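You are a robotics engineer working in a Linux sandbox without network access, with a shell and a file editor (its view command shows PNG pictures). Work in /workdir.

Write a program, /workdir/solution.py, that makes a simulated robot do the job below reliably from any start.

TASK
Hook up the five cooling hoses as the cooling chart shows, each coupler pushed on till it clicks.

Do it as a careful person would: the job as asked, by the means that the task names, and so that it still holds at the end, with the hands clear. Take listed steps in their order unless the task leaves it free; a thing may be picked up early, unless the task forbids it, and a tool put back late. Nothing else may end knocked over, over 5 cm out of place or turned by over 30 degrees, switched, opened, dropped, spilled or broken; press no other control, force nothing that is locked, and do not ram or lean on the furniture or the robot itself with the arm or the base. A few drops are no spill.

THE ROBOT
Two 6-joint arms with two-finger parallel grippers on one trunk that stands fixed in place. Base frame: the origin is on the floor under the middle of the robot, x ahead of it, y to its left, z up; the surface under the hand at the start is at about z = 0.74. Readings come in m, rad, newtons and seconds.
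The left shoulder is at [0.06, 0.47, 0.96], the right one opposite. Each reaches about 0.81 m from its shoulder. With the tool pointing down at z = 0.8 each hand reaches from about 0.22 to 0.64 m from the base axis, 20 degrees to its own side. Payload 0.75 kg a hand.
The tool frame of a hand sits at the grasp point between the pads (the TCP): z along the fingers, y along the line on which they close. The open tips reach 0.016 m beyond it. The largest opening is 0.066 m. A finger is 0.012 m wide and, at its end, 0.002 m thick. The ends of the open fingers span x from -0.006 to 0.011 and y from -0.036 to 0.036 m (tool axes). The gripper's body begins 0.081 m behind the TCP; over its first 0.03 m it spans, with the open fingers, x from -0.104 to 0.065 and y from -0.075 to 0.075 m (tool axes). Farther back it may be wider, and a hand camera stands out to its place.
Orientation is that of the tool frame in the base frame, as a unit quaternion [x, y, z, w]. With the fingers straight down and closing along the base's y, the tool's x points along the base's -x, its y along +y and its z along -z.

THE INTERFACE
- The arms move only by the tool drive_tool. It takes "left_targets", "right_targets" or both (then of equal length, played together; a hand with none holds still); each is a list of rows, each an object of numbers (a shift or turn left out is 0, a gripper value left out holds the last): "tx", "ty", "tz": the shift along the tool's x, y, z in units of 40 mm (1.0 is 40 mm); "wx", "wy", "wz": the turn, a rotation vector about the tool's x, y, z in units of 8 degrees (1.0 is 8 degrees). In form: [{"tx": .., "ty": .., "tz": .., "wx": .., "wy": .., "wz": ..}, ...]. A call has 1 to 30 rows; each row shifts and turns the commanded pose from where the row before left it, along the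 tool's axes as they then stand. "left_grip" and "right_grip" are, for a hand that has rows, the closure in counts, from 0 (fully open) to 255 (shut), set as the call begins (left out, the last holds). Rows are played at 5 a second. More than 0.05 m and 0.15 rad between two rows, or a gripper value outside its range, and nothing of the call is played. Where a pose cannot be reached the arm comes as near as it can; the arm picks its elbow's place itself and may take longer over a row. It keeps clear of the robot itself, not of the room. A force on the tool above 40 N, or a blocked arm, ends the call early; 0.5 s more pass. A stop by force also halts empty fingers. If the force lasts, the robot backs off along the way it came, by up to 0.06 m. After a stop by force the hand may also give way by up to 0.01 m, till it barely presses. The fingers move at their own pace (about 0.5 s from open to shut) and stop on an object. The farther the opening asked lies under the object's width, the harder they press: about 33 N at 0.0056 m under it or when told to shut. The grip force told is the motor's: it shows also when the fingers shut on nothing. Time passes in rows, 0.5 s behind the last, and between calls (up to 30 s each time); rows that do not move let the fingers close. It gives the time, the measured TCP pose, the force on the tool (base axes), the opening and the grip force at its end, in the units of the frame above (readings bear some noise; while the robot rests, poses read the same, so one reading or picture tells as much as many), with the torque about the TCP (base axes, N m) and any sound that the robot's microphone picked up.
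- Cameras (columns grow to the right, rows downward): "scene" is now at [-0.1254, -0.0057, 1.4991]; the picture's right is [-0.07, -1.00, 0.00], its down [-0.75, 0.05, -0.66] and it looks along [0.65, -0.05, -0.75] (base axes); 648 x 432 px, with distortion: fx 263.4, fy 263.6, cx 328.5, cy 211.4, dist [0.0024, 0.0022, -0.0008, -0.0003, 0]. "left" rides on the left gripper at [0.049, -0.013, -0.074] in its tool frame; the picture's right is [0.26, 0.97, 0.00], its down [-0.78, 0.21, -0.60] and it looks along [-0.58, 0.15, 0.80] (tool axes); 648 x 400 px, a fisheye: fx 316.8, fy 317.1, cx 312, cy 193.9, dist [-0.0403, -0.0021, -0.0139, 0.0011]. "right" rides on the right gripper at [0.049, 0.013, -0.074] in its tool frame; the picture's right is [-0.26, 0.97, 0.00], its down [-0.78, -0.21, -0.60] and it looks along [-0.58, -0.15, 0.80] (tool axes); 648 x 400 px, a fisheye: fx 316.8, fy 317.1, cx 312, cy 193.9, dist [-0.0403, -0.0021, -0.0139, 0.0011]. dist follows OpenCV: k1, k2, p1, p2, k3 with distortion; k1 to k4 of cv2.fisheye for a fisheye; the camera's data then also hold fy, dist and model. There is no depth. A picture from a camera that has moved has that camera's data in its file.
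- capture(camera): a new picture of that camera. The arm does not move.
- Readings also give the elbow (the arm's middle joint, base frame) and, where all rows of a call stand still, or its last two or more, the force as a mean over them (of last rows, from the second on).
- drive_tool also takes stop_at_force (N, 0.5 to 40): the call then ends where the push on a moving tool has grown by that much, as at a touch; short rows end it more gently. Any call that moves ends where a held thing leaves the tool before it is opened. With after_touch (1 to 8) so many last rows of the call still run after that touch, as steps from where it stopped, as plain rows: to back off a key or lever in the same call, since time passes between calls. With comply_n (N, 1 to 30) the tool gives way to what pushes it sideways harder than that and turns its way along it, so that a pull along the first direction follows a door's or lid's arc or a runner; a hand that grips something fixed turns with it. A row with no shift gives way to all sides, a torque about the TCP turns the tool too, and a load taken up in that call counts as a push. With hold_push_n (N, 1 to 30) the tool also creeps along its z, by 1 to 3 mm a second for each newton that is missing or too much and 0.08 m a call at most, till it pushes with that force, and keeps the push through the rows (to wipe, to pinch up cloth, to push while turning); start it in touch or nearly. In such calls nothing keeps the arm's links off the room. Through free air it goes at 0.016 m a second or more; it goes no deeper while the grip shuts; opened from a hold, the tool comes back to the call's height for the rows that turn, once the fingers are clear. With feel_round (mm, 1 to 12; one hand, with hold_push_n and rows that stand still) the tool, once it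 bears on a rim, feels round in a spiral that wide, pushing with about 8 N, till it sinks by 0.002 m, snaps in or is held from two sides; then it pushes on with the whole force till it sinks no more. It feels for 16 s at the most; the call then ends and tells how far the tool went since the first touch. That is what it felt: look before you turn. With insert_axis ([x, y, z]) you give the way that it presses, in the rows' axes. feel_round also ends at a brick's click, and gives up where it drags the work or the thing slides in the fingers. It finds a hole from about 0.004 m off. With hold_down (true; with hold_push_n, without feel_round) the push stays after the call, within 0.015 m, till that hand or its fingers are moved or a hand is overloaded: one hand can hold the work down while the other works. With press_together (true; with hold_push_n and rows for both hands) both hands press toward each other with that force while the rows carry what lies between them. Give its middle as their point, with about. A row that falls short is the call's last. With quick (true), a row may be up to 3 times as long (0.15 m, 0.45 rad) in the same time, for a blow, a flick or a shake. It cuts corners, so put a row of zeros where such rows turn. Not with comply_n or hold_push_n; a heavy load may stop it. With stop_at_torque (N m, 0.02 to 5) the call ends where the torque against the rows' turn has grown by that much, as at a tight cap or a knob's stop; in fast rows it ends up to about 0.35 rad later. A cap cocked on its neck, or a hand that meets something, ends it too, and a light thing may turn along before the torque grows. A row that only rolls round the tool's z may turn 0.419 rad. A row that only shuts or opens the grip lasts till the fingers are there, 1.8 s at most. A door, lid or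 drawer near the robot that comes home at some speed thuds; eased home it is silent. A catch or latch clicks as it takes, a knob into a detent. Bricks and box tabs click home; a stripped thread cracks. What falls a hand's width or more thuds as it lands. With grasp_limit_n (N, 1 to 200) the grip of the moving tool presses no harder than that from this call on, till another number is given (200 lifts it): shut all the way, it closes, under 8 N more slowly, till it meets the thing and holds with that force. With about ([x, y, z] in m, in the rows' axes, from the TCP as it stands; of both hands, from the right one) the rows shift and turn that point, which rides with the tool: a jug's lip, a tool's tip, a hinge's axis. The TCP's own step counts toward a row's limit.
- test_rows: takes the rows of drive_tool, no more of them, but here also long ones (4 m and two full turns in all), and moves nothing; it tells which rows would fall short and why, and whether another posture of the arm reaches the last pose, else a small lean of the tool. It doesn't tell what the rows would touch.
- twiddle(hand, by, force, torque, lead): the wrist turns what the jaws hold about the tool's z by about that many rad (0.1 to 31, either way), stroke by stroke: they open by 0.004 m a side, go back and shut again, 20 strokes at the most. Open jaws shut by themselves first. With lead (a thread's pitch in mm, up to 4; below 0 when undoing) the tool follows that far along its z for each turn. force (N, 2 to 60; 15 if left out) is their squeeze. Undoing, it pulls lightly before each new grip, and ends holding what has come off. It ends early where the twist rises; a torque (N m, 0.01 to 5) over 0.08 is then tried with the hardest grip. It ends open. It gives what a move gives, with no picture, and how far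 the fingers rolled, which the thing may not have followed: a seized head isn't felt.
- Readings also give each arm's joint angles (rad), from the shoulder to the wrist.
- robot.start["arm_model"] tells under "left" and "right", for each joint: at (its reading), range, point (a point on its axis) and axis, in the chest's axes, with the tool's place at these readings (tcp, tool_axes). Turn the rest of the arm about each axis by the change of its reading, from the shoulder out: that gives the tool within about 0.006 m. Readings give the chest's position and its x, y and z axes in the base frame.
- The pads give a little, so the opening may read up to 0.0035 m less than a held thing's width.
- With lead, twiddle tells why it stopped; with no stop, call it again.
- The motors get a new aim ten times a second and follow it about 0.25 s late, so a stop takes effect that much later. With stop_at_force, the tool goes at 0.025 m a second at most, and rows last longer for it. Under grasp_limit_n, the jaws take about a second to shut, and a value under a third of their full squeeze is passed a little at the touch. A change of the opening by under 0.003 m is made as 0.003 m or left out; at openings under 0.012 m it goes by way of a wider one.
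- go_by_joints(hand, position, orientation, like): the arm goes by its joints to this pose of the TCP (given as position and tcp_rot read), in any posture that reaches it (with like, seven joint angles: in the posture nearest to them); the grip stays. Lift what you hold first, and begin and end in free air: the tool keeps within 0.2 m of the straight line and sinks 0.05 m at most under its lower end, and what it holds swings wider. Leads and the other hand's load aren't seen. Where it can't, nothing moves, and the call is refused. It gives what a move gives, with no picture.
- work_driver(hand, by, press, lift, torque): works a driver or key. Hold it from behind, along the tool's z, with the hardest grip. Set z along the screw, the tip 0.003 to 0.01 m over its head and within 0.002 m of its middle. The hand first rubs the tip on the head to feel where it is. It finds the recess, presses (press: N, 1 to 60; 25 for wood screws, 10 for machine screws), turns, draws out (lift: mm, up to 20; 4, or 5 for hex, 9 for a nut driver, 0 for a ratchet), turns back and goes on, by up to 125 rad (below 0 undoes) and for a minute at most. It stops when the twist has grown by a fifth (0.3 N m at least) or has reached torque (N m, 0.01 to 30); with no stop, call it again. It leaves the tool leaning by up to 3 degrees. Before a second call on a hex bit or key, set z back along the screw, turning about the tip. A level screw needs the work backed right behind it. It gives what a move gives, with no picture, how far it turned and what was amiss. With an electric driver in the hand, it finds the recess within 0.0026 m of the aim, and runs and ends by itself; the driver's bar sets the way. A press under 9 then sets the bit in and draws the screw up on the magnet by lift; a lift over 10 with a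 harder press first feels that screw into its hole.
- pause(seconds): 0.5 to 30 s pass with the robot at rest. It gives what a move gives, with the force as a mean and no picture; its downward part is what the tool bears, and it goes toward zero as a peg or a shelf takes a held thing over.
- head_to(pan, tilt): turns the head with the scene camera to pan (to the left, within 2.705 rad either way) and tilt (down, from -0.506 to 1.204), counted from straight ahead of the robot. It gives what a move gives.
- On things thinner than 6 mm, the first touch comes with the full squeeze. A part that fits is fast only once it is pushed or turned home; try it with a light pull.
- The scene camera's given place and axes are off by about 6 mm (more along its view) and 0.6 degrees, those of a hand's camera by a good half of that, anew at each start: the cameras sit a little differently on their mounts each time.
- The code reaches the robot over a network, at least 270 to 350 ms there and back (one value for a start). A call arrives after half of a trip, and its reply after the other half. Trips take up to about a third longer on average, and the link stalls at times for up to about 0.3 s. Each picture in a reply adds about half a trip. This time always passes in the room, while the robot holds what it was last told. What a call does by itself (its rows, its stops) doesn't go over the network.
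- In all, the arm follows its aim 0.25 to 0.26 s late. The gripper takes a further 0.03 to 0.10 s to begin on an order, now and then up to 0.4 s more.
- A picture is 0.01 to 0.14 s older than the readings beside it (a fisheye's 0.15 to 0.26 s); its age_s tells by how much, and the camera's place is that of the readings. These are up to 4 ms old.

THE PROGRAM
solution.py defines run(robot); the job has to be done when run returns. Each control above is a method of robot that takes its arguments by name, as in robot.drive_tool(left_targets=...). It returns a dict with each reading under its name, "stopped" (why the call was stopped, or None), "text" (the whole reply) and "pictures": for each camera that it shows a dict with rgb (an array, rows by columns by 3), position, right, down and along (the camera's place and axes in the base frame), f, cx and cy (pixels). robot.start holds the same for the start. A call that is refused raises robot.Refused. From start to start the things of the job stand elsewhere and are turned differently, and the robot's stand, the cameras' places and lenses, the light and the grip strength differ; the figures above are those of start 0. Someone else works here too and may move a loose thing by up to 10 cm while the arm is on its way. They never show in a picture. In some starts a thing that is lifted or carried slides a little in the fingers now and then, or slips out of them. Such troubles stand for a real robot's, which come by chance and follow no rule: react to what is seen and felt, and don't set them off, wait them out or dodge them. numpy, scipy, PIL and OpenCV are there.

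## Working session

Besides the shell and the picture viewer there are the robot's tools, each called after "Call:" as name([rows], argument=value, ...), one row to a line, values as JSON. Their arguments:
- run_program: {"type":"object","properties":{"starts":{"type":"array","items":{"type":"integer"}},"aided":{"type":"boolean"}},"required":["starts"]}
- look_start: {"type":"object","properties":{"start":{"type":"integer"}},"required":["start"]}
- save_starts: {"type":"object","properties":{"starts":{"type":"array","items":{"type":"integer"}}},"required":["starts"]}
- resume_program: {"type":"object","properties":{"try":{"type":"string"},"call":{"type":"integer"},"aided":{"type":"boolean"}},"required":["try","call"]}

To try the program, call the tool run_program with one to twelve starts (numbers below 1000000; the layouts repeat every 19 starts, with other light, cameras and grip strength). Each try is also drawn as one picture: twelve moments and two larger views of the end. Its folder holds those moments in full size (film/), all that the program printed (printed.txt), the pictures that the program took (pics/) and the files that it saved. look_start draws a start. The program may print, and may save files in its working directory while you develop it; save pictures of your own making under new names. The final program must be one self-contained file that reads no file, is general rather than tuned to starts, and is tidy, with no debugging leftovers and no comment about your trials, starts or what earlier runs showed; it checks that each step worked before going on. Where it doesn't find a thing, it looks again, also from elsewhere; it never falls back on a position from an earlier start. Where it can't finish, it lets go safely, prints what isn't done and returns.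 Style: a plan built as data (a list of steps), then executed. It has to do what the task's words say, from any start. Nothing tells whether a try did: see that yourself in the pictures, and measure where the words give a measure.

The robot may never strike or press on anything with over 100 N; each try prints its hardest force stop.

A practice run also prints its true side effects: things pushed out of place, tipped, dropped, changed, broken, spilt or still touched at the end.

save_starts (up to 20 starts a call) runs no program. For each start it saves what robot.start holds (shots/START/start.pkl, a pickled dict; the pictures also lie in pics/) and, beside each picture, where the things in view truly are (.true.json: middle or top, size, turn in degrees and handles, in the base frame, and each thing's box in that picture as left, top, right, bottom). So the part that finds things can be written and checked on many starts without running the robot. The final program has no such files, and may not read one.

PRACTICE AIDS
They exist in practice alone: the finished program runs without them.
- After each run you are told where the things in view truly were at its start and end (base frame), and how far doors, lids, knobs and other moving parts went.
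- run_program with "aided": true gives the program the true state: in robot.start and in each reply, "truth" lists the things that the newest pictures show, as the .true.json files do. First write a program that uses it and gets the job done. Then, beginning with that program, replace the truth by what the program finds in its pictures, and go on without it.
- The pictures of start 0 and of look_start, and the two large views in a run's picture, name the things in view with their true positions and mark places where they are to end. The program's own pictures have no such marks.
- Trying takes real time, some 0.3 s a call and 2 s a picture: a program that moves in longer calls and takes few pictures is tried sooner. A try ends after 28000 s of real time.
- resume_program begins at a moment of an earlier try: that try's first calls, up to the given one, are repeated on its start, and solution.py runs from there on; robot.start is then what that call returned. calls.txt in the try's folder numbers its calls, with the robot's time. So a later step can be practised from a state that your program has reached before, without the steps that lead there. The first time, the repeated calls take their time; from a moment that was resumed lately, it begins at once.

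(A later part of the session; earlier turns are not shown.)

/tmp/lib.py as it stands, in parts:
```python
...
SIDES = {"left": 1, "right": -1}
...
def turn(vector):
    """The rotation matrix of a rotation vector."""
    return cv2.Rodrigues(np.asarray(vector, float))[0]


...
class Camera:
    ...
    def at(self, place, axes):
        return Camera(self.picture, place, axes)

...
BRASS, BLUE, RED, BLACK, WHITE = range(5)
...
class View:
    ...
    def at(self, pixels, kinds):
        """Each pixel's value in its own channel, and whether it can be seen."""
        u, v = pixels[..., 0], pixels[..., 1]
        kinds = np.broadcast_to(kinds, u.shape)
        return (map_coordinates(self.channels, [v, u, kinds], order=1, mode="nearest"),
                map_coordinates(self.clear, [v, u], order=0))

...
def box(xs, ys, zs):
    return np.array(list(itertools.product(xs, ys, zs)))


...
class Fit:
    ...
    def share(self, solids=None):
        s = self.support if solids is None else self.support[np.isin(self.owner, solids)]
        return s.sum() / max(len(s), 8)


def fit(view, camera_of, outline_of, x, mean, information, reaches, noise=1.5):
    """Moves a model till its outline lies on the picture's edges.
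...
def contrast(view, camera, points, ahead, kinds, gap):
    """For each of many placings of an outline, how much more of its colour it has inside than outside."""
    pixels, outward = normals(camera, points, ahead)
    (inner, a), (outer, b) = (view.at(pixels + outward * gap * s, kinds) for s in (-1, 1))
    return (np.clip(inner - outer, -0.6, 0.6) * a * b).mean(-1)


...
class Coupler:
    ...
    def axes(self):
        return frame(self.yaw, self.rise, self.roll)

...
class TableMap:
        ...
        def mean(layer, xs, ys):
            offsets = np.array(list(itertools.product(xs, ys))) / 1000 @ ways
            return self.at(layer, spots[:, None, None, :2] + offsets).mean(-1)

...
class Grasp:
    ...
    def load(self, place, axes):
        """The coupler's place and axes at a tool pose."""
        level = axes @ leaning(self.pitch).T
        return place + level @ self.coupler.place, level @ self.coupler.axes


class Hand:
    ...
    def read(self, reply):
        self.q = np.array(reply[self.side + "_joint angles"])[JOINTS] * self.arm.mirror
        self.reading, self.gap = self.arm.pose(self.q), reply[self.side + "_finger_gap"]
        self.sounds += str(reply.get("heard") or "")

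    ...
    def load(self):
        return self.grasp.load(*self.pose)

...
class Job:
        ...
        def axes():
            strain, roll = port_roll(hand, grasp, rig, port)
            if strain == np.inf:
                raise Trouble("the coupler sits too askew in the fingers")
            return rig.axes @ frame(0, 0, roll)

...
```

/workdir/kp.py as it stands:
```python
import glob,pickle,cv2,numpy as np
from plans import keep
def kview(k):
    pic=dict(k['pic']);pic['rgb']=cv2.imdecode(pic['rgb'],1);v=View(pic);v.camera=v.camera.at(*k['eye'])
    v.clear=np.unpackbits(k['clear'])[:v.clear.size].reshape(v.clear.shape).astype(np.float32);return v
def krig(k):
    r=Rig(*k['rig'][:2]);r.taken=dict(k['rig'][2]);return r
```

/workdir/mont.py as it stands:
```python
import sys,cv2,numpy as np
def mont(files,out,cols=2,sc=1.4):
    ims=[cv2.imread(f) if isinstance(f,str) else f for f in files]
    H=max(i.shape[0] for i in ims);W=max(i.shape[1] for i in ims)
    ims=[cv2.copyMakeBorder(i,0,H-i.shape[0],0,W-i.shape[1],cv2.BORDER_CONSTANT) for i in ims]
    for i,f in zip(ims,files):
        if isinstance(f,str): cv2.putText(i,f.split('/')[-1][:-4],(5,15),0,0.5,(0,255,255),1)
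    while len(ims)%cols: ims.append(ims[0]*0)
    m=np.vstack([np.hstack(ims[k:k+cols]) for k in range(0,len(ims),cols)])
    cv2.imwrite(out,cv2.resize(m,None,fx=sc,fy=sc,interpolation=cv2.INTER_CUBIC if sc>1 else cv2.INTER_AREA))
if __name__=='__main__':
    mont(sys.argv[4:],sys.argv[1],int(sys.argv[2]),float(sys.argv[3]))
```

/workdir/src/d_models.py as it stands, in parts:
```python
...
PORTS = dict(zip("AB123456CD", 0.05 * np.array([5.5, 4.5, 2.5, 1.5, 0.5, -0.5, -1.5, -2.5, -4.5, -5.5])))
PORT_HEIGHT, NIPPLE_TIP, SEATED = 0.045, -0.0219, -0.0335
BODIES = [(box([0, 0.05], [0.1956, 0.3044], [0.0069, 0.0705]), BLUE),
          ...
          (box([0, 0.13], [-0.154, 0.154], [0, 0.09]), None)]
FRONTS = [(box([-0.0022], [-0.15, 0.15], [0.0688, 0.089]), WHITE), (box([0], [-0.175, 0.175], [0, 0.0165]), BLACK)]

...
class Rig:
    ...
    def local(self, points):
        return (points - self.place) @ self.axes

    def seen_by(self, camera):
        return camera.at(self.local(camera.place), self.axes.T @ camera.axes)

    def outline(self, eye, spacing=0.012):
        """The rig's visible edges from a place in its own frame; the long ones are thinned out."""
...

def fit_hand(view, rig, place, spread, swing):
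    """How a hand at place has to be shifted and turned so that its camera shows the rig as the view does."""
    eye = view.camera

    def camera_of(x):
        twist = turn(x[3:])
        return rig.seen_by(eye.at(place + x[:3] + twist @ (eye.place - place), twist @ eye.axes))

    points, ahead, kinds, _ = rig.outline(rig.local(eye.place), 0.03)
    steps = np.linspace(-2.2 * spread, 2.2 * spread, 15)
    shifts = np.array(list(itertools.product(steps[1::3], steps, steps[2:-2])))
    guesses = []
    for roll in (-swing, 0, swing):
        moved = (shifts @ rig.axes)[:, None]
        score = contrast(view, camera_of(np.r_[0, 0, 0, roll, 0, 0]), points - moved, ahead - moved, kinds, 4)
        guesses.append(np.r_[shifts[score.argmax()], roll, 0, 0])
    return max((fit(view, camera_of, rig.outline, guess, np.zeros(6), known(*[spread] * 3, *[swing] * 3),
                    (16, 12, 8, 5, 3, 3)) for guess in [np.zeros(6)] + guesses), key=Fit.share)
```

```bash
cd /workdir && python3 - <<'EOF'
p='src/d_models.py'; s=open(p).read()
s=s.replace("PORT_HEIGHT, NIPPLE_TIP, SEATED = 0.045, -0.0219, -0.0335","PORT_HEIGHT, NIPPLE_TIP, SEATED = 0.045, -0.0219, -0.0302")
s=s.replace("[0.0688, 0.089]), WHITE), (box([0], [-0.175, 0.175], [0, 0.0165]), BLACK)]","[0.072, 0.089]), WHITE), (box([0.0002], [-0.175, 0.175], [0, 0.0173]), BLACK)]")
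a=s.index("def fit_hand(")
s=s[:a]+'''def fit_hand(view, rig, place, covariance):
    """How a hand at place has to be shifted and turned so that its camera shows the rig as the view does."""
    eye = view.camera

    def camera_of(x):
        twist = turn(x[3:])
        return rig.seen_by(eye.at(place + x[:3] + twist @ (eye.place - place), twist @ eye.axes))

    points, ahead, kinds, _ = rig.outline(rig.local(eye.place), 0.03)
    spread, swing = np.sqrt(np.diag(covariance)).reshape(2, 3).max(1).clip([0.003, 0.015])
    steps = np.linspace(-2.2 * spread, 2.2 * spread, 15)
    shifts = np.array(list(itertools.product(steps[1::3], steps, steps[2:-2])))
    guesses = []
    for roll in (-swing, 0, swing):
        moved = (shifts @ rig.axes)[:, None]
        score = contrast(view, camera_of(np.r_[0, 0, 0, roll, 0, 0]), points - moved, ahead - moved, kinds, 4)
        guesses.append(np.r_[shifts[score.argmax()], roll, 0, 0])
    return max((fit(view, camera_of, rig.outline, guess, np.zeros(6), np.linalg.inv(covariance), (16, 12, 8, 5, 3, 3))
                for guess in [np.zeros(6)] + guesses), key=Fit.share)
'''
open(p,'w').write(s)
EOF
cat > replay.py <<'EOF'
exec(open('dev.py').read());exec(open('kp.py').read().split('keep\n')[1])
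import sys,time
D=pickle.load(open(sys.argv[1],'rb'))
cfg=eval(sys.argv[2]);verbose='-v' in sys.argv
sq=lambda a:np.diag(np.square(np.r_[np.array(a[:3])/1000,np.radians(a[3:])]))
QF,QN=sq(cfg[0]),sq(cfg[1]);errs=[];t0=time.time();shares=[]
for d,L in D.items():
  for side in SIDES:
    sh=np.zeros(3);tw=np.eye(3);S=np.zeros(3);W=np.eye(3);P=sq([13,13,13,2.9,2.9,2.9])
    for e in L:
        if e['side']!=side: continue
        g=e['g'];place=g['place']-sh+S;R=W@tw.T
        x=g['x']*e['used'];sh=sh+x[:3];tw=turn(x[3:])@tw
        if e['nth']>1: continue
        v=kview(g);rig=krig(g);v.camera=eye=v.camera.at(place+R@(g['eye'][0]-g['place']),R@g['eye'][1])
        if e['nth']>=0: P=P+(QN if e['nth'] else QF)
        r=fit_hand(v,rig,place,P);x=r.x*(r.share()>.45);T=turn(x[3:]);S=S+x[:3];W=T@W
        if r.share()>.45: P=np.linalg.inv(r.information)
        shares.append(r.share())
        if 't' not in e: continue
        err=(np.array(e['t']['centre'])-e['rp']-rig.local(place+x[:3]+T@(eye.place-place)+T@eye.axes@e['pc']))*1000-[-5.3,0,1.7]
        if e['nth']==1: errs.append(err)
        if verbose and (np.abs(err[1:]).max()>1.6 or r.share()<.55): print(d[9:],side,e['port'],e['n'],e['nth'],err.round(1),round(r.share(),2),(x[:3]*1000).round(1),np.degrees(x[3:]).round(1),(np.sqrt(np.diag(P))[:3]*1000).round(1))
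errs=np.array(errs);print(cfg,'mean',errs.mean(0).round(2),'sd',errs.std(0).round(2),'max',np.abs(errs).max(0).round(1),'share',np.percentile(shares,[0,2,10,50]).round(2),round(time.time()-t0))
EOF
export OMP_NUM_THREADS=1; (timeout 570 python3 replay.py looks.pkl "[(2,1.5,1.2,.5,.7,.5),(.7,.7,.7,.2,.2,.2)]" -v > /tmp/b0.txt 2>&1 & timeout 570 python3 replay.py looks.pkl "[(5,5,5,1.4,1.4,1.4),(3,3,3,.9,.9,.9)]" -v > /tmp/b1.txt 2>&1; wait); cat /tmp/b0.txt; tail -25 /tmp/b1.txt
```

```text
start0 left B 24 1 [-1.9 -1.1  1.7] 0.64 [ 0.3  1.  -0.4] [ 0.  0. -0.] [0.9 0.6 0.7]
start0 left 5 41 0 [ 2.  -0.4 -1. ] 0.52 [-2.  -0.4 -0.4] [ 0.2  0.5 -0.7] [1.3 1.1 0.9]
start0 left 5 42 1 [ 2.4  0.4 -1.7] 0.59 [ 1.8 -0.2  1.3] [-0.   0.2  0.2] [0.9 0.4 0.5]
start0 left 3 51 0 [ 1.4 -2.6  0.2] 0.63 [-2.5 -1.6 -1.3] [-0.3  0.9 -1.1] [0.8 1.  0.7]
start0 left 4 57 0 [-1.2  0.6  2.2] 0.54 [ 1.6 -0.7  0.4] [ 0.   0.  -0.2] [1.2 0.7 0.8]
start0 right 6 10 0 [ 0.7 -1.3 -3.1] 0.8 [-1.3 -3.2 -2.1] [ 0.3 -0.3 -0.1] [1.2 0.7 0.9]
start0 right 6 11 1 [ 0.9 -0.6 -1.7] 0.83 [-0.7 -0.9 -1.7] [ 0.  -0.3  0.1] [0.7 0.4 0.6]
start0 right C 15 0 [ 4.  -1.3 -2.5] 0.8 [ 1.3 -0.6  0.1] [-0.2  0.1  0.1] [1.5 0.7 1. ]
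start0 right D 63 1 [ 0.2 -0.6 -1.7] 0.69 [0.1 0.9 1.1] [-0.1 -0.   0. ] [0.8 0.5 0.6]
start10 right 4 71 0 [-0.1 -0.3  2. ] 0.7 [ 3.4 -0.2  3.2] [ 0.1 -0.8 -0.3] [1.4 0.6 0.9]
start12 right 6 39 1 [-2.7  0.7  1.8] 0.91 [-0.7  0.5 -0.3] [-0.  -0.2 -0.2] [0.9 0.6 0.6]
start12 right 2 51 0 [-1.3 -0.4  0.7] 0.52 [ 2.  -0.2 -0.3] [-0.2 -0.6 -0.4] [1.7 1.2 0.9]
start13 left A 38 0 [1.5 1.2 1.9] 0.89 [ 2.3  2.2 -1.3] [1.1 0.9 0.3] [0.9 0.9 0.9]
start13 left 4 48 0 [-1.   0.   1.6] 0.74 [0.3 1.3 0.1] [-0.2  0.4  0.1] [0.9 0.7 0.7]
start3 right D 35 0 [ 1.8 -0.9 -1.9] 0.76 [-1.8  1.3 -0.4] [0.1 0.8 0.5] [1.  0.9 0.9]
start3 right 4 40 0 [-0.3 -1.9 -1.5] 0.75 [ 4.1 -2.3 -0.5] [-0.2 -0.8 -0.7] [0.9 1.1 0.7]
start3 right 4 41 1 [-4.5 -1.6 -3.1] 0.1 [ 0. -0. -0.] [-0. -0. -0.] [1.1 1.3 1. ]
start5 right 2 43 0 [-0.5 -0.9  1.4] 0.54 [ 1.  -0.3  0.6] [ 0.3 -0.2 -0.4] [1.5 1.1 0.9]
start5 right 2 44 1 [-0.4 -0.3  0.4] 0.51 [-0.6 -2.7 -0.1] [-0.2  0.1 -0. ] [1.1 0.6 0.6]
start5 right D 69 1 [ 2.  -0.2 -0.7] 0.46 [ 0.2 -1.3 -0.9] [-0.1  0.1  0.1] [0.8 0.6 0.7]
start6 left A 41 1 [-0.   0.6  0.2] 0.46 [-0.3  0.3 -0.1] [-0.1 -0.   0. ] [1.1 0.6 0.8]
start6 left B 55 0 [-1.3  1.1  1.5] 0.53 [ 0.3 -1.2  0.9] [-0.2 -0.6 -0.7] [1.5 1.2 1.1]
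start6 left B 56 1 [-0.9  0.6 -0.1] 0.46 [-0.1  0.9  0.7] [-0.   0.1 -0.1] [1.2 0.7 0.8]
start7 right 2 36 1 [ 0.5 -0.1 -2.1] 0.53 [ 0.6 -0.1  1.2] [ 0.1  0.  -0.1] [0.7 0.3 0.5]
[(2, 1.5, 1.2, 0.5, 0.7, 0.5), (0.7, 0.7, 0.7, 0.2, 0.2, 0.2)] mean [-0.09  0.01 -0.15] sd [1.19 0.5  0.81] max [4.5 1.6 3.1] share [0.1  0.51 0.63 0.77] 173
start0 left 4 57 0 [-3.2  1.1  1.8] 0.58 [ 3.6 -1.1  2. ] [-0.   1.4 -0.4] [1.3 0.8 0.9]
start0 right C 15 0 [ 2.1 -1.1 -1.9] 0.81 [ 2.7 -0.5  0.3] [-0.1  0.6  0.2] [2.1 0.8 1.4]
start0 right D 63 1 [ 0.1 -0.7 -2.1] 0.73 [-0.6  0.9  0.8] [-0.1 -0.1 -0.1] [1.3 0.9 0.9]
start12 right 6 38 0 [-2.7  1.   1.7] 0.88 [ 0.1 -0.5 -1. ] [ 0.2 -0.2  0. ] [2.1 1.7 1.1]
start12 right 6 39 1 [-2.1  0.5  1.8] 0.92 [-1.5  0.9  0. ] [-0.1 -0.3 -0.4] [1.2 1.  1.2]
start12 right 2 51 0 [ 0.2 -0.1  1.3] 0.53 [ 2.  -0.9 -1.2] [ 0.1 -0.7 -0.3] [3.  2.1 1.3]
start12 right 2 52 1 [-2.  -0.9  1.6] 0.63 [1.3 1.3 0.8] [ 0.1 -0.  -0.3] [1.2 0.4 0.9]
start13 left A 38 0 [0.8 0.7 1.9] 0.83 [ 3.7  3.  -1.5] [ 1.   1.  -0.1] [1.3 1.2 1.4]
start16 left 4 51 0 [-1.5 -2.3  1.8] 0.67 [ 1.7  1.8 -0.3] [-0.5 -0.6 -0.6] [2.  2.2 1.1]
start2 left B 75 1 [ 0.8 -0.6 -1.7] 0.67 [-0.4 -0.1  2.5] [ 0.4  0.3 -0. ] [1.1 0.8 1. ]
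start2 right 4 84 0 [ 0.6 -1.6  0.1] 0.66 [0.9 1.9 0.2] [-0.1  0.2 -0.3] [2.3 1.3 1.3]
start3 left 3 50 0 [-0.1 -0.2  1.6] 0.75 [ 0.4 -2.  -0.4] [ 0.2  1.4 -1. ] [1.  0.8 0.8]
start5 right C 33 0 [ 0.8 -0.4 -1.7] 0.77 [-0.6  0.6  0.5] [-0.1  0.   0.3] [2.6 1.  1.8]
start5 right 2 43 0 [-0.2  0.6  0.8] 0.53 [ 0.7 -1.8  1.5] [ 0.5  0.3 -0.4] [2.8 1.3 1.3]
start5 right 4 74 1 [ 2.7  0.5 -1.9] 0.71 [-1.4  1.2  1.8] [-0.1  0.3  0.2] [1.  0.6 0.7]
start6 left A 41 1 [ 1.8  0.6 -0.5] 0.5 [-1.5 -0.1  0.9] [ 0.1 -0.4  0.1] [1.7 1.1 1.5]
[(5, 5, 5, 1.4, 1.4, 1.4), (3, 3, 3, 0.9, 0.9, 0.9)] mean [ 0.01  0.01 -0.09] sd [1.07 0.47 0.76] max [2.8 1.2 2.1] share [0.18 0.57 0.67 0.77] 176
```

```bash
cd /workdir && grep -n -B14 -A22 -m1 "held up" runs/023_start5/dbg.txt | cut -c1-220; grep -B6 -A3 "held up" runs/023_start13/dbg.txt | cut -c1-180 | head -70
```

```text
527-[459 860s p59]     press 9 [-36.1, 0.2, -0.3] [1.0, 0.4, -0.3] [-19.3, 10.3, 5.5] 0.011 [-0.  0.]
528-[460 861s p59]     press 12 [-36.0, -0.6, 0.3] [0.8, 0.3, -0.3] [-15.9, 2.5, 4.1] 0.011 [-0.  0.]
529-[461 863s p59]     press 15 [-36.1, -0.5, -0.3] [0.9, 0.3, -0.4] [-23.8, 8.6, 3.9] 0.011 [-0.  0.]
530-[462 864s p59] STOPPED stopped in row 3 (left hand): the force on the tool passed its limit at 40 N (the readings are from after the stop); the commanded pose is now the measured one
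531-[462 864s p59]     press 18 [-36.2, 0.3, -0.4] [1.1, 0.4, -0.4] [-5.6, 6.5, 0.0] 0.011 [-0.  0.]
532-[463 866s p59]     press 15 [-35.9, 0.0, -1.1] [1.2, 0.3, -0.4] [-23.6, 7.4, 1.3] 0.011 [-0.  0.]
533-[464 867s p59]     press 15 [-35.9, 0.0, -1.1] [1.2, 0.3, -0.5] [-23.8, 9.3, 2.6] 0.011 [-0.  0.]
534-[465 869s p59]     press 15 [-35.7, 0.2, -1.0] [1.3, 0.1, -0.6] [-26.4, 10.9, 7.3] 0.011 [-0. -4.]
535-[466 870s p59]     press 15 [-35.6, -0.0, -0.1] [1.4, 0.4, -0.5] [-33.5, 20.6, -1.2] 0.011 [-0.  4.]
536-[467 872s p59]     press 15 [-37.2, 2.6, -4.6] [2.0, 0.9, -0.4] [-3.7, 5.4, 2.3] 0.011 [-0.  0.]
537-[468 874s p59]     press 15 [-36.8, 12.2, -14.8] [3.0, 1.5, 0.1] [0.0, -1.1, -0.4] 0.011 [4. 0.]
538-[469 875s p59]     press 15 [-51.3, -8.4, -8.2] [2.0, 1.2, -1.6] [-6.5, 9.0, 1.1] 0.011 [-4.  0.]
539-[470 877s p59]     press 6 [-92.6, -15.3, -28.2] [3.5, 3.9, -3.1] [10.1, -12.5, -5.4] 0.011 [-0.  0.]
540-[471 878s p59]     press -2 [-169.5, -33.3, -15.4] [2.5, 4.3, -5.8] [7.7, -12.4, -5.5] 0.011 [ 0. -0.]
541:[472 881s p59] TROUBLE in move the left hand was held up
542-[472 881s p59] TROUBLE in push_on the left hand was held up
543-[472 881s p59] TROUBLE in plug the left hand was held up
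544-[472 881s p59]   rescue
545-[473 882s p59]     grip 255 0.011
546-[474 885s p59] TROUBLE in move the left hand was held up
547-[475 888s p59]     grip 148 0.0281
548-[476 890s p59] TROUBLE in move the left hand was held up
549-[479 894s p60] survey b['B','1'] k['2','5'] r['6','C'] b['A',(420,29,-37)] r[(366,-511,14),(422,-607,7)]
550-[479 894s p60] MOVE 3 4.8 left pick:(420,29,-37),20 plug:3
551-[480 902s p60]     move [-2.0, 1.1, -0.2] [0.5, 0.1, -0.1] 0.035 [0.0, 0.0, 0.0]
552-[481 902s p61]   fit b[415.8, 31.6, 761.7] yaw-41.4 rise9.0 roll18.0 s0.73
553-[481 902s p61]   fit b[418.8, 31.1, 748.7] yaw-38.9 rise-11.4 roll-5.1 s0.43
554-[482 904s p61]     move [1.4, 0.1, -0.3] [0.1, -0.0, 0.1] 0.0281 [-0.7, -0.1, 0.1]
555-[483 904s p62]   fit b[415.4, 31.4, 761.8] yaw-41.5 rise9.5 roll10.0 s0.79
556-[484 907s p62]     move [-0.7, 0.4, -0.9] [0.3, 0.0, -0.3] 0.0221 [-0.2, -0.3, 0.8]
557-[485 908s p62]     move [0.1, 0.2, -0.2] [0.1, -0.2, -0.3] 0.0221 [-0.2, -0.3, 0.8]
558-[486 910s p62]     grip 255 0.011
559-[487 912s p62]     move [0.3, 0.1, 1.3] [-0.2, 0.1, -0.2] 0.011 [-0.2, -0.3, 0.8]
560-[487 912s p62] picked gap 0.011
561-[487 912s p62] PLUG 3 left [ 0.79 -0.35] lever 0.492
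562-[488 914s p62]     move [-0.1, 2.3, -2.0] [0.1, 0.1, 0.1] 0.011 [-0.2, -1.5, 1.8]
563-[489 914s p63]   fit b[19.9, 0.2, -8.4] yaw-0.2 rise6.7 roll39.7 s0.69
[546 977s p67]     press 17 [-28.8, -0.2, -7.4] [-1.0, 0.5, 0.8] [-8.6, -16.2, 5.9] 0.0111 [7. 0.]
[547 978s p67]     press 17 [-29.9, -0.6, -9.3] [-1.6, 0.3, 1.2] [4.3, 9.4, 5.6] 0.0111 [-7.  0.]
[548 980s p67]     press 17 [-29.7, -0.8, -9.2] [-1.7, 0.2, 1.2] [-1.4, -2.0, 5.5] 0.0111 [-0.  0.]
[549 981s p67]     press 17 [-29.7, -0.8, -9.2] [-1.7, 0.2, 1.2] [-1.1, -1.9, 4.6] 0.0111 [-0.  0.]
[550 983s p67]     press 7 [-69.5, 16.9, -27.2] [-2.4, 3.6, 3.6] [2.1, 1.1, 1.2] 0.0111 [-0.  0.]
[551 984s p67]     press -2 [-137.6, 31.8, -25.5] [-2.1, 5.2, 5.3] [9.4, 12.5, -4.3] 0.0111 [ 0. -0.]
[552 986s p67] TROUBLE in move the right hand was held up
[552 986s p67] TROUBLE in push_on the right hand was held up
[552 986s p67] TROUBLE in plug the right hand was held up
[552 986s p67]   rescue
[553 987s p67]     grip 255 0.0111
[554 989s p67]     move [-24.4, 10.8, -2.9] [-0.4, 2.7, 1.5] 0.0111 [1.5, 1.3, 3.7]
[555 991s p67]     grip 148 0.0278
[556 993s p67] TROUBLE in move the right hand was held up
[559 998s p68] survey b['A','3'] b['B','1'] k['2','5'] r['4','D'] r['C',(416,-6,37)]
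[559 998s p68] MOVE 3 1.8 right pick:(416,-6,37),20 plug:6
[560 1004s p68]     move [0.9, -0.5, -0.9] [-0.1, -0.2, -0.0] 0.0352 [0.0, 0.0, 0.0]
--
[596 1055s p72]     press 23 [-30.2, -0.8, 0.6] [-0.9, 0.9, -0.1] [-20.9, -22.3, 2.5] 0.0111 [7. 0.]
[597 1056s p72]     press 23 [-29.9, -0.5, 0.8] [-0.8, 0.8, -0.1] [-15.5, -10.4, 3.6] 0.0111 [-7.  0.]
[598 1058s p72]     press 23 [-29.9, -0.5, 0.8] [-0.8, 0.8, -0.1] [-13.8, -8.5, 3.5] 0.0111 [-0.  0.]
[599 1059s p72]     press 25 [-29.5, -0.0, 1.5] [-0.8, 0.7, -0.1] [-17.0, -10.4, 2.6] 0.0111 [-0.  0.]
[600 1061s p72]     press 10 [-37.5, 3.3, -2.4] [-0.7, 1.7, 0.2] [0.8, -2.2, 0.7] 0.0111 [-0.  0.]
[601 1062s p72]     press -2 [-94.3, 37.7, -8.0] [-0.7, 4.1, 4.3] [12.3, 14.7, -5.1] 0.0111 [ 0. -0.]
[602 1064s p72] TROUBLE in move the right hand was held up
[602 1064s p72] TROUBLE in push_on the right hand was held up
[602 1064s p72] TROUBLE in plug the right hand was held up
[602 1064s p72]   rescue
[603 1065s p72]     grip 255 0.0111
[604 1068s p72] TROUBLE in move the right hand was held up
[605 1071s p72]     grip 148 0.0281
[606 1073s p72] TROUBLE in move the right hand was held up
[609 1078s p73] survey b['A','3'] b['B','1'] k['2','5'] r['4','D'] r['C',(370,38,59)]
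[609 1078s p73] MOVE 3 3.3 right pick:(370,38,59),20 plug:6
[610 1085s p73]     move [-0.4, -1.2, -0.9] [0.1, -0.0, 0.0] 0.0352 [0.0, 0.0, 0.0]
```

```bash
cd /workdir && grep -h -B9 "TROUBLE in pick" runs/023_start1/dbg.txt | cut -c1-200; grep -h -B5 -A7 "TROUBLE in move the coupler slipped" runs/023_start{7,12,16}/dbg.txt | cut -c1-230
```

```text
[114 224s p19] MOVE 1 19.4 left pick:(372,164,105),20 lift: let_down:(388,109,18) put_down:(428,4,0)
[115 233s p19]     move [-2.5, 0.2, -1.7] [0.3, 0.2, -0.3] 0.035 [0.0, 0.0, 0.0]
[116 233s p20]   fit r[373.4, 164.0, 747.7] yaw111.3 rise8.2 roll61.0 s0.75
[116 233s p20]   fit r[373.3, 164.5, 747.3] yaw111.1 rise8.4 roll2.6 s0.76
[117 235s p20]     move [-3.7, 2.1, -0.6] [0.1, 0.4, -0.1] 0.028 [1.8, -1.1, 0.3]
[118 235s p21]   fit r[372.7, 166.6, 746.6] yaw111.4 rise9.7 roll59.2 s0.66
[119 238s p21]     move [1.1, -1.8, 8.4] [0.2, -0.3, -0.2] 0.0218 [1.1, 0.2, -5.6]
[120 239s p21]     move [2.1, -5.2, 15.1] [0.0, -1.1, -0.4] 0.0214 [1.1, 0.2, -5.6]
[121 241s p21]     grip 255 0.0
[121 241s p21] TROUBLE in pick the fingers didn't close on the ferrule
--
[187 385s p30]     move [-3.7, 1.6, -3.5] [0.2, 0.0, -0.2] 0.035 [0.0, 0.0, 0.0]
[188 385s p31]   fit k[331.2, 73.4, 747.2] yaw84.4 rise-0.7 roll24.4 s0.30
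[188 385s p31]   fit k[348.5, 60.1, 746.7] yaw46.4 rise-0.9 roll0.5 s0.81
[188 385s p31]   fit k[348.5, 60.0, 746.8] yaw46.2 rise-0.9 roll-0.1 s0.83
[189 388s p31]     move [-4.6, 0.8, -3.4] [0.3, 0.4, -0.3] 0.0282 [2.3, -0.4, 1.7]
[190 388s p32]   fit k[352.7, 58.4, 747.1] yaw44.1 rise-0.9 roll-4.0 s0.74
[191 390s p32]     move [-4.7, -2.8, 0.8] [0.1, 0.1, -0.8] 0.0223 [5.6, 1.6, 1.1]
[192 391s p32]     move [-5.6, -6.4, 8.0] [-0.3, -0.1, -1.4] 0.0227 [5.6, 1.6, 1.1]
[193 393s p32]     grip 255 0.0072
[193 393s p32] TROUBLE in pick the fingers didn't close on the ferrule
--
[200 410s p34]   fit k[385.5, 40.3, 747.5] yaw30.4 rise-0.5 roll59.5 s0.92
[200 410s p34]   fit k[372.0, 50.3, 748.0] yaw70.5 rise-1.8 roll38.2 s0.34
[200 410s p34]   fit k[361.4, 34.9, 748.4] yaw47.2 rise0.7 roll4.3 s0.14
[200 410s p34]   fit k[385.4, 40.2, 747.6] yaw30.5 rise-0.5 roll-0.3 s0.91
[201 413s p34]     move [-2.0, 2.5, 1.4] [0.5, 0.2, -0.3] 0.0282 [1.0, -1.2, -0.7]
[202 413s p35]   fit k[388.3, 36.0, 747.8] yaw29.0 rise-1.4 roll64.1 s0.79
[203 415s p35]     move [-2.3, -2.3, 1.0] [0.3, 0.3, 0.1] 0.0226 [2.6, 0.3, -1.4]
[204 416s p35]     move [-2.9, -5.3, 7.1] [-0.4, -0.1, -0.9] 0.0226 [2.6, 0.3, -1.4]
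[205 418s p35]     grip 255 0.0065
[205 418s p35] TROUBLE in pick the fingers didn't close on the ferrule
[249 502s p39]   fit k[429.7, -142.2, 750.6] yaw-25.3 rise0.4 roll59.9 s0.86
[250 504s p39]     move [-1.1, -0.4, -1.6] [-0.2, 0.2, 0.3] 0.0221 [0.9, 0.5, 0.7]
[251 506s p39]     move [0.3, 0.4, 1.0] [-0.1, 0.1, 0.3] 0.0221 [0.9, 0.5, 0.7]
[252 507s p39]     grip 255 0.0109
[253 510s p39] STOPPED stopped in row 6 (right hand): the held thing left the tool; the commanded pose is now the measured one
[253 510s p39] TROUBLE in move the coupler slipped or caught on something
[253 510s p39] TROUBLE in pick the coupler slipped or caught on something
[253 510s p39]   rescue
[254 511s p39]     grip 255 0.0
[255 512s p39]     grip 148 0.0281
[256 514s p39]     move [0.5, -0.5, -1.0] [-0.0, 0.1, -0.1] 0.0281 [0.9, 0.5, 0.7]
[258 516s p40] survey b['A','3'] b['B','1'] r[(394,-546,14),(422,-660,7)]0.37 r[(426,-600,14),(390,-504,14)]0.37 k['2',(464,-138,-22)]
[258 516s p40] MOVE 2 0.0 right pick:(464,-138,-22),20 plug:5
--
[25 54s p8]   fit r[474.7, -49.8, 747.5] yaw-6.5 rise-0.2 roll-0.6 s0.92
[26 56s p8]     move [-1.9, 1.0, -0.6] [0.1, 0.2, 0.3] 0.0218 [0.6, 0.0, 1.2]
[27 57s p8]     move [-0.7, 0.2, 0.7] [0.1, 0.2, 0.3] 0.0218 [0.6, 0.0, 1.2]
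[28 58s p8]     grip 255 0.0107
[29 61s p8] STOPPED stopped in row 6 (right hand): the held thing left the tool; the commanded pose is now the measured one
[29 61s p8] TROUBLE in move the coupler slipped or caught on something
[29 61s p8] TROUBLE in pick the coupler slipped or caught on something
[29 61s p8]   rescue
[30 62s p8]     grip 255 0.0
[31 64s p8]     grip 148 0.0281
[32 66s p8]     move [1.1, -1.2, -0.9] [-0.0, 0.1, -0.2] 0.0281 [0.6, 0.0, 1.2]
[34 68s p9] survey b[(498,211,-37),(558,299,-37)] b[(450,-211,-22),(486,-109,-22)] r[(338,-173,-22),(370,-71,-22)] r[(472,-59,-14),(492,59,-7)] k[(374,-319,-7),(368,-427,-7)]
[34 68s p9] MOVE 0 33.6 right pick:(472,-59,-14),10 lift: let_down:(386,-506,17) put_down:(426,-611,0)
--
[263 530s p42]   fit r[438.0, -282.4, 747.2] yaw-19.3 rise0.1 roll59.6 s0.88
[264 532s p42]     move [-0.4, 0.6, -0.5] [-0.3, -0.1, 0.2] 0.0218 [0.6, -0.7, 0.2]
[265 534s p42]     move [-0.4, 0.1, -0.1] [-0.2, -0.0, 0.0] 0.0218 [0.6, -0.7, 0.2]
[266 535s p42]     grip 255 0.0107
[267 538s p42] STOPPED stopped in row 7 (right hand): the held thing left the tool; the commanded pose is now the measured one
[267 538s p42] TROUBLE in move the coupler slipped or caught on something
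[267 538s p42] TROUBLE in pick the coupler slipped or caught on something
[267 538s p42]   rescue
[268 539s p42]     grip 255 0.0
[269 540s p42]     grip 148 0.0281
[270 543s p42]     move [0.1, -1.2, 0.0] [0.2, -0.1, -0.2] 0.0281 [0.6, -0.7, 0.2]
[272 545s p43] survey b['A','3'] b['B','1'] r['6',(490,-227,14)] r[(376,-511,7),(420,-603,14)] k[(374,-319,-7),(368,-427,-7)]
[272 545s p43] MOVE 2 0.0 right pick:(490,-227,14),20 plug:C
--
[46 109s p11]   fit b[457.6, 136.2, 747.5] yaw1.4 rise-0.4 roll3.6 s0.79
[47 111s p11]     move [-1.2, -0.9, -1.1] [0.2, 0.3, 0.2] 0.0219 [0.8, 0.4, 0.9]
[48 112s p11]     move [-0.7, 0.2, -0.4] [0.2, 0.3, 0.2] 0.0219 [0.8, 0.4, 0.9]
[49 114s p11]     grip 255 0.0109
[50 116s p11] STOPPED stopped in row 6 (left hand): the held thing left the tool; the commanded pose is now the measured one
[50 116s p11] TROUBLE in move the coupler slipped or caught on something
[50 116s p11] TROUBLE in pick the coupler slipped or caught on something
[50 116s p11]   rescue
[51 117s p11]     grip 255 0.0
[52 119s p11]     grip 148 0.028
[53 121s p11]     move [-0.1, -0.2, -1.6] [0.1, 0.1, 0.1] 0.028 [0.8, 0.4, 0.9]
[55 123s p12] survey b[(502,350,7),(514,248,7)] b[(420,314,37),(472,174,14)] r[(368,686,29),(432,566,22)] r[(350,-44,-22),(384,62,-14)] k[(440,-60,-7),(422,-168,-7)]
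[55 123s p12] MOVE 1 26.6 left pick:(472,174,14),10 lift: let_down:(390,602,18) put_down:(430,497,0)
```

```bash
cd /workdir && grep -E "survey|MOVE|TROUBLE" runs/023_start1/dbg.txt | sed -n 5,26p | cut -c1-230; python3 mont.py v/a.png 3 0.5 runs/023_start1/d019_plan.jpg runs/023_start1/d020_c.jpg runs/023_start1/d021_c.jpg runs/023_start1/d030_plan.jpg runs/023_start1/d031_c.jpg runs/023_start1/d032_c.jpg runs/023_start1/d033_plan.jpg runs/023_start1/d034_c.jpg runs/023_start1/d035_c.jpg
```

```text
[94 171s p16] survey r['6','C'] b[(432,16,-29),(416,-26,-7)] b[(390,392,14),(420,288,14)] r[(394,206,14),(402,114,22)] k[(454,-428,-7),(460,-320,-7)]
[94 171s p16] MOVE 0 21.9 left pick:(432,16,-29),10 lift: let_down:(386,439,-17) put_down:(425,544,0)
[114 224s p19] survey r['6','C'] b[(374,444,-14),(416,528,-22)] b[(390,392,14),(420,288,14)] r[(406,160,52),(372,164,105)] k[(460,-320,-7),(454,-428,-7)]
[114 224s p19] MOVE 1 19.4 left pick:(372,164,105),20 lift: let_down:(388,109,18) put_down:(428,4,0)
[121 241s p21] TROUBLE in pick the fingers didn't close on the ferrule
[126 250s p22] survey r['6','C'] b[(416,528,-22),(372,444,-14)] b[(390,392,14),(420,290,14)] r[(408,160,52),(374,164,105)] k[(460,-320,-7),(454,-428,-7)]
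[126 250s p22] MOVE 1 19.8 left pick:(408,160,52),15 lift: let_down:(388,-11,-17) put_down:(428,94,0)
[146 298s p25] survey r['6','C'] b[(416,528,-22),(374,444,-14)] b[(390,392,14),(420,290,14)] k[(460,-320,-7),(454,-430,-7)]
[146 298s p25] MOVE 2 2.1 right pick:(454,-430,-7),15 lift: let_down:(363,14,17) plug:5
[186 378s p30] survey r['6','C'] b[(372,444,-14),(416,528,-22)] b[(390,392,14),(420,288,14)] k['5',(348,62,45)]
[186 378s p30] MOVE 2 0.0 left pick:(348,62,45),20 plug:2
[193 393s p32] TROUBLE in pick the fingers didn't close on the ferrule
[198 402s p33] survey r['6','C'] b[(372,444,-14),(414,528,-22)] b[(414,294,14),(352,260,-7)] r[(368,264,-67),None] r[(388,392,14),None] k['5',(388,42,29)]
[198 402s p33] MOVE 2 0.1 left pick:(388,42,29),20 plug:2
[205 418s p35] TROUBLE in pick the fingers didn't close on the ferrule
[210 427s p36] survey r['6','C'] b[(390,392,7),(306,256,-142)]0.04 b[(410,292,7),(372,442,-14)]0.04 r[(418,528,-14),None] k['5',(416,16,14)]
[210 427s p36] MOVE 2 0.2 left pick:(416,16,14),20 plug:2
[244 483s p41] survey k['2','5'] r['6','C'] b[(416,528,-22),(390,392,7)]0.94 b[(410,294,14),(330,266,-7)]0.94 r[(352,282,-112),(314,256,-75)]
[244 483s p41] MOVE 2 14.4 left pick:(314,256,-75),30 lift: let_down:(388,109,18) put_down:(428,4,0)
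[263 533s p44] survey k['2','5'] r['6','C'] b[(416,528,-22),(372,444,-14)] b[(390,392,7),(412,294,14)] r[(436,4,7),(386,122,14)]
[263 533s p44] MOVE 3 3.1 right pick:(436,4,7),20 lift: let_down:(364,-186,17) plug:D
[302 608s p49] survey k['2','5'] r['6','C'] b[(416,528,-22),(372,444,-14)] b[(390,392,7),(412,294,14)] r['D',(332,-156,37)]
```

View /workdir/v/a.png

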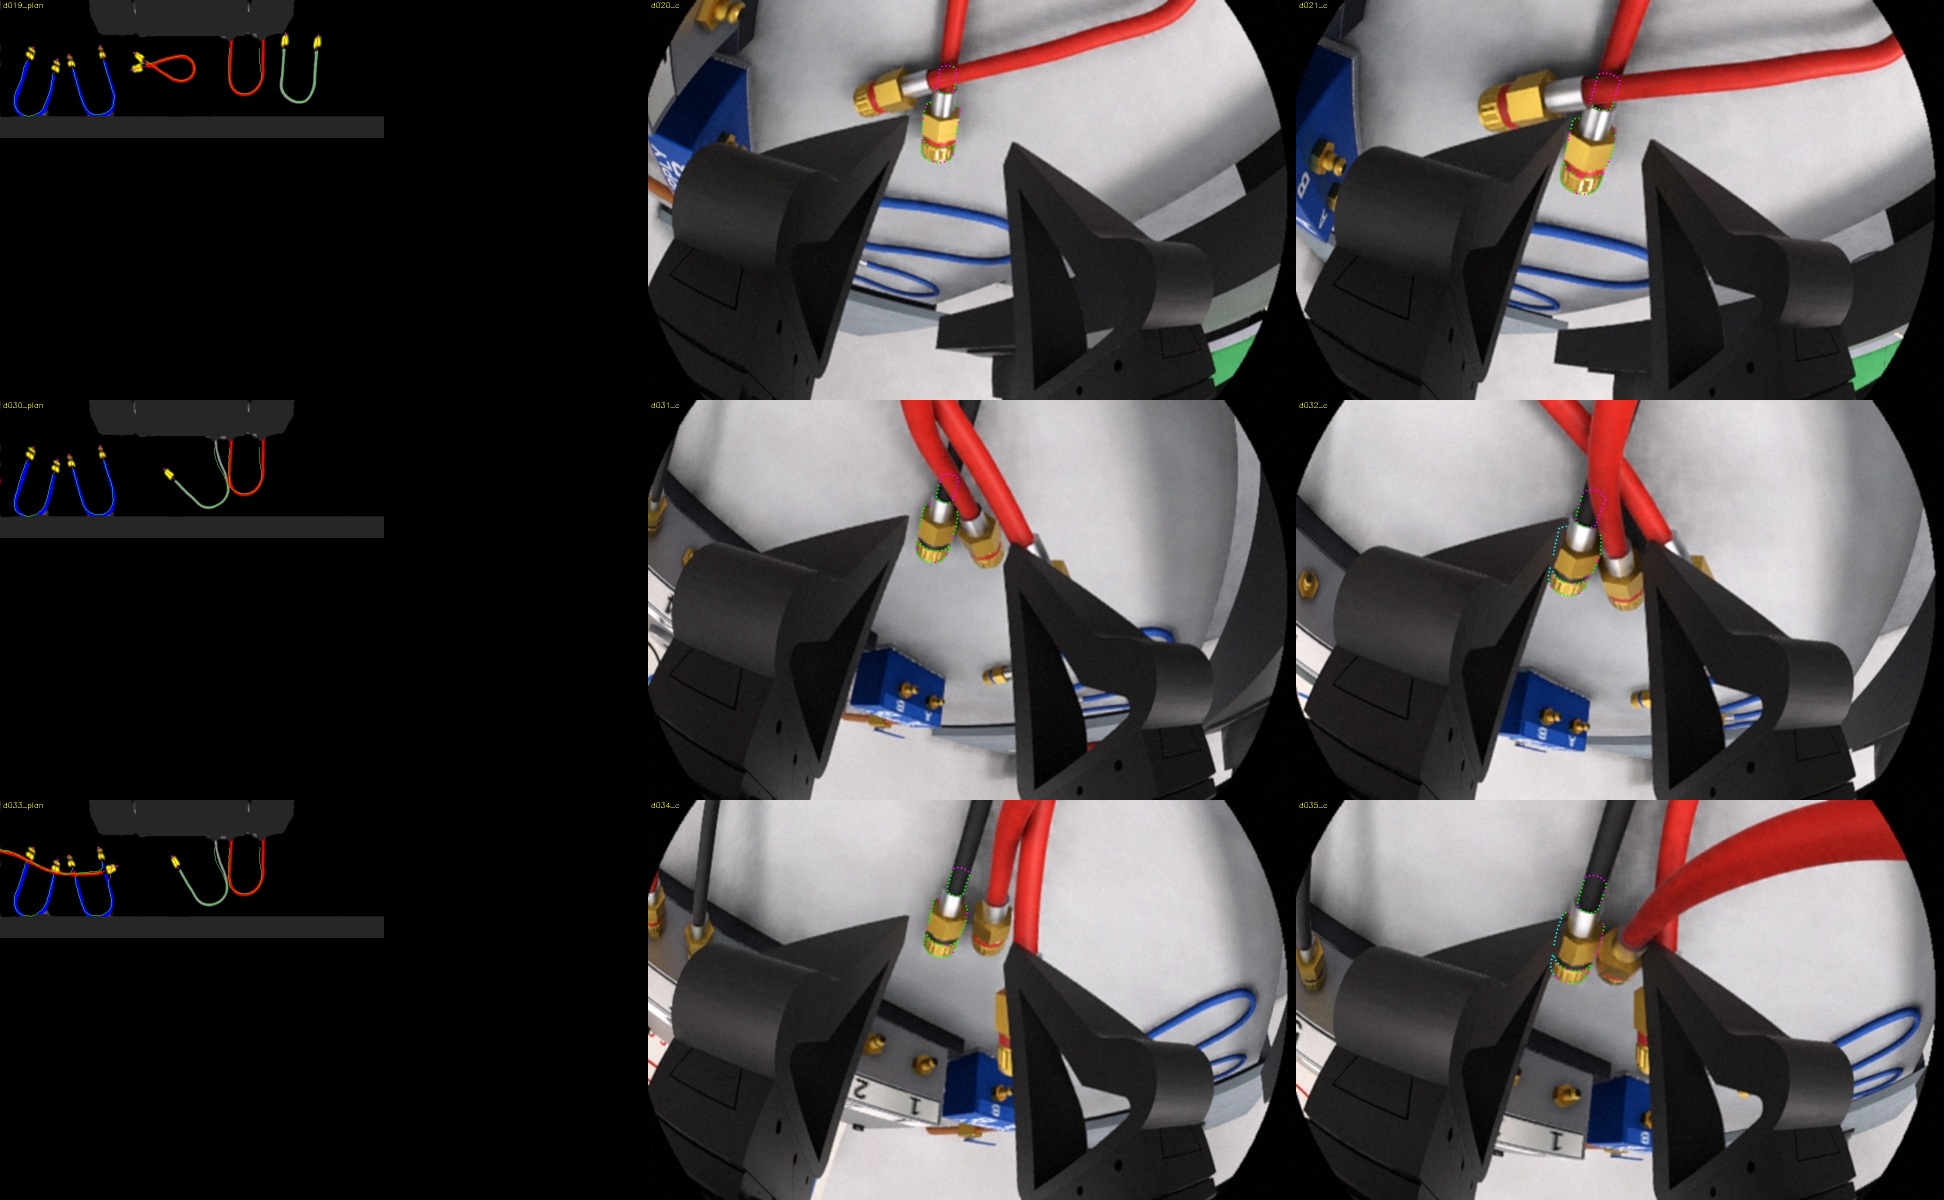

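```bash
cd /workdir && ls runs/023_start1/pics | grep png | sed -n 20,42p | tr '\n' ' '; awk '/p2[345]\]/' runs/023_start1/dbg.txt | cut -c1-200; python3 - <<'EOF'
import cv2,glob
f=sorted(glob.glob('/workdir/runs/023_start1/pics/*.png'))
f=[x for x in f if 125<int(x.split('/')[-1][:3])<215]
print(f)
EOF
```

```text
119_left.png 122_left.png 140_scene.png 142_left.png 144_left.png 153_scene.png 155_left.png 157_left.png 176_scene.png 178_right.png 180_right.png 193_right.png 195_right.png 220_scene.png 222_left.png 224_left.png 233_scene.png 235_left.png 237_left.png 246_scene.png 248_left.png 250_left.png 256_left.png [128 259s p23]   fit r[407.8, 158.8, 745.9] yaw50.9 rise-4.6 roll4.6 s0.85
[128 259s p23]   fit r[407.9, 158.8, 745.9] yaw50.9 rise-4.6 roll4.3 s0.85
[129 262s p23]     move [1.0, 0.5, -0.9] [0.3, -0.1, 0.1] 0.028 [-0.5, -0.2, 0.5]
[130 262s p24]   fit r[407.6, 158.4, 747.0] yaw50.9 rise-5.1 roll3.6 s0.77
[131 264s p24]     move [-0.6, -1.9, 0.3] [0.1, -0.1, 0.0] 0.0221 [-0.1, 1.1, 0.2]
[132 265s p24]     move [0.7, -4.4, 8.2] [-0.4, -0.6, -0.7] 0.0224 [-0.1, 1.1, 0.2]
[133 266s p24]     grip 255 0.011
[134 269s p24]     move [-1.5, 0.8, -1.1] [0.2, 0.3, -0.1] 0.011 [-0.1, 1.1, 0.2]
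[134 269s p24] picked gap 0.011
[134 269s p24]   lift
[135 274s p24]     move [-2.5, 2.2, 4.4] [-0.5, -0.1, -0.1] 0.011 [-0.1, 1.1, 0.2]
[135 274s p24]   let_down
[136 277s p24]     move [-0.1, 0.8, -2.6] [0.2, 0.2, -0.1] 0.011 [-0.1, 1.1, 0.2]
[139 287s p24]     move [-0.8, 2.6, -4.5] [0.3, 0.2, 0.2] 0.011 [-0.1, 1.1, 0.2]
[139 287s p24]   put_down
[140 288s p24]     move [-0.5, 1.8, -4.2] [0.2, 0.2, 0.3] 0.011 [0.3, -0.2, 3.2]
[141 290s p24]     move [-0.7, 2.1, 0.5] [0.6, 0.4, -0.2] 0.011 [0.3, -0.2, 3.2]
[142 292s p24]     grip 148 0.0278
[143 294s p24]     move [-0.8, -0.9, 1.8] [0.1, 0.4, 0.3] 0.0281 [0.3, -0.2, 3.2]
[146 298s p25] survey r['6','C'] b[(416,528,-22),(374,444,-14)] b[(390,392,14),(420,290,14)] k[(460,-320,-7),(454,-430,-7)]
[146 298s p25] MOVE 2 2.1 right pick:(454,-430,-7),15 lift: let_down:(363,14,17) plug:5
[147 306s p25]     move [0.2, -1.9, 1.5] [-0.3, 0.2, -0.1] 0.035 [0.0, 0.0, 0.0]
['/workdir/runs/023_start1/pics/140_scene.png', '/workdir/runs/023_start1/pics/142_left.png', '/workdir/runs/023_start1/pics/144_left.png', '/workdir/runs/023_start1/pics/153_scene.png', '/workdir/runs/023_start1/pics/155_left.png', '/workdir/runs/023_start1/pics/157_left.png', '/workdir/runs/023_start1/pics/176_scene.png', '/workdir/runs/023_start1/pics/178_right.png', '/workdir/runs/023_start1/pics/180_right.png', '/workdir/runs/023_start1/pics/193_right.png', '/workdir/runs/023_start1/pics/195_right.png']
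```

```bash
cd /workdir && P=runs/023_start1/pics; python3 mont.py v/a.png 2 1.5 $P/153_scene.png $P/157_left.png $P/176_scene.png $P/233_scene.png
```

```text
(no output)
```

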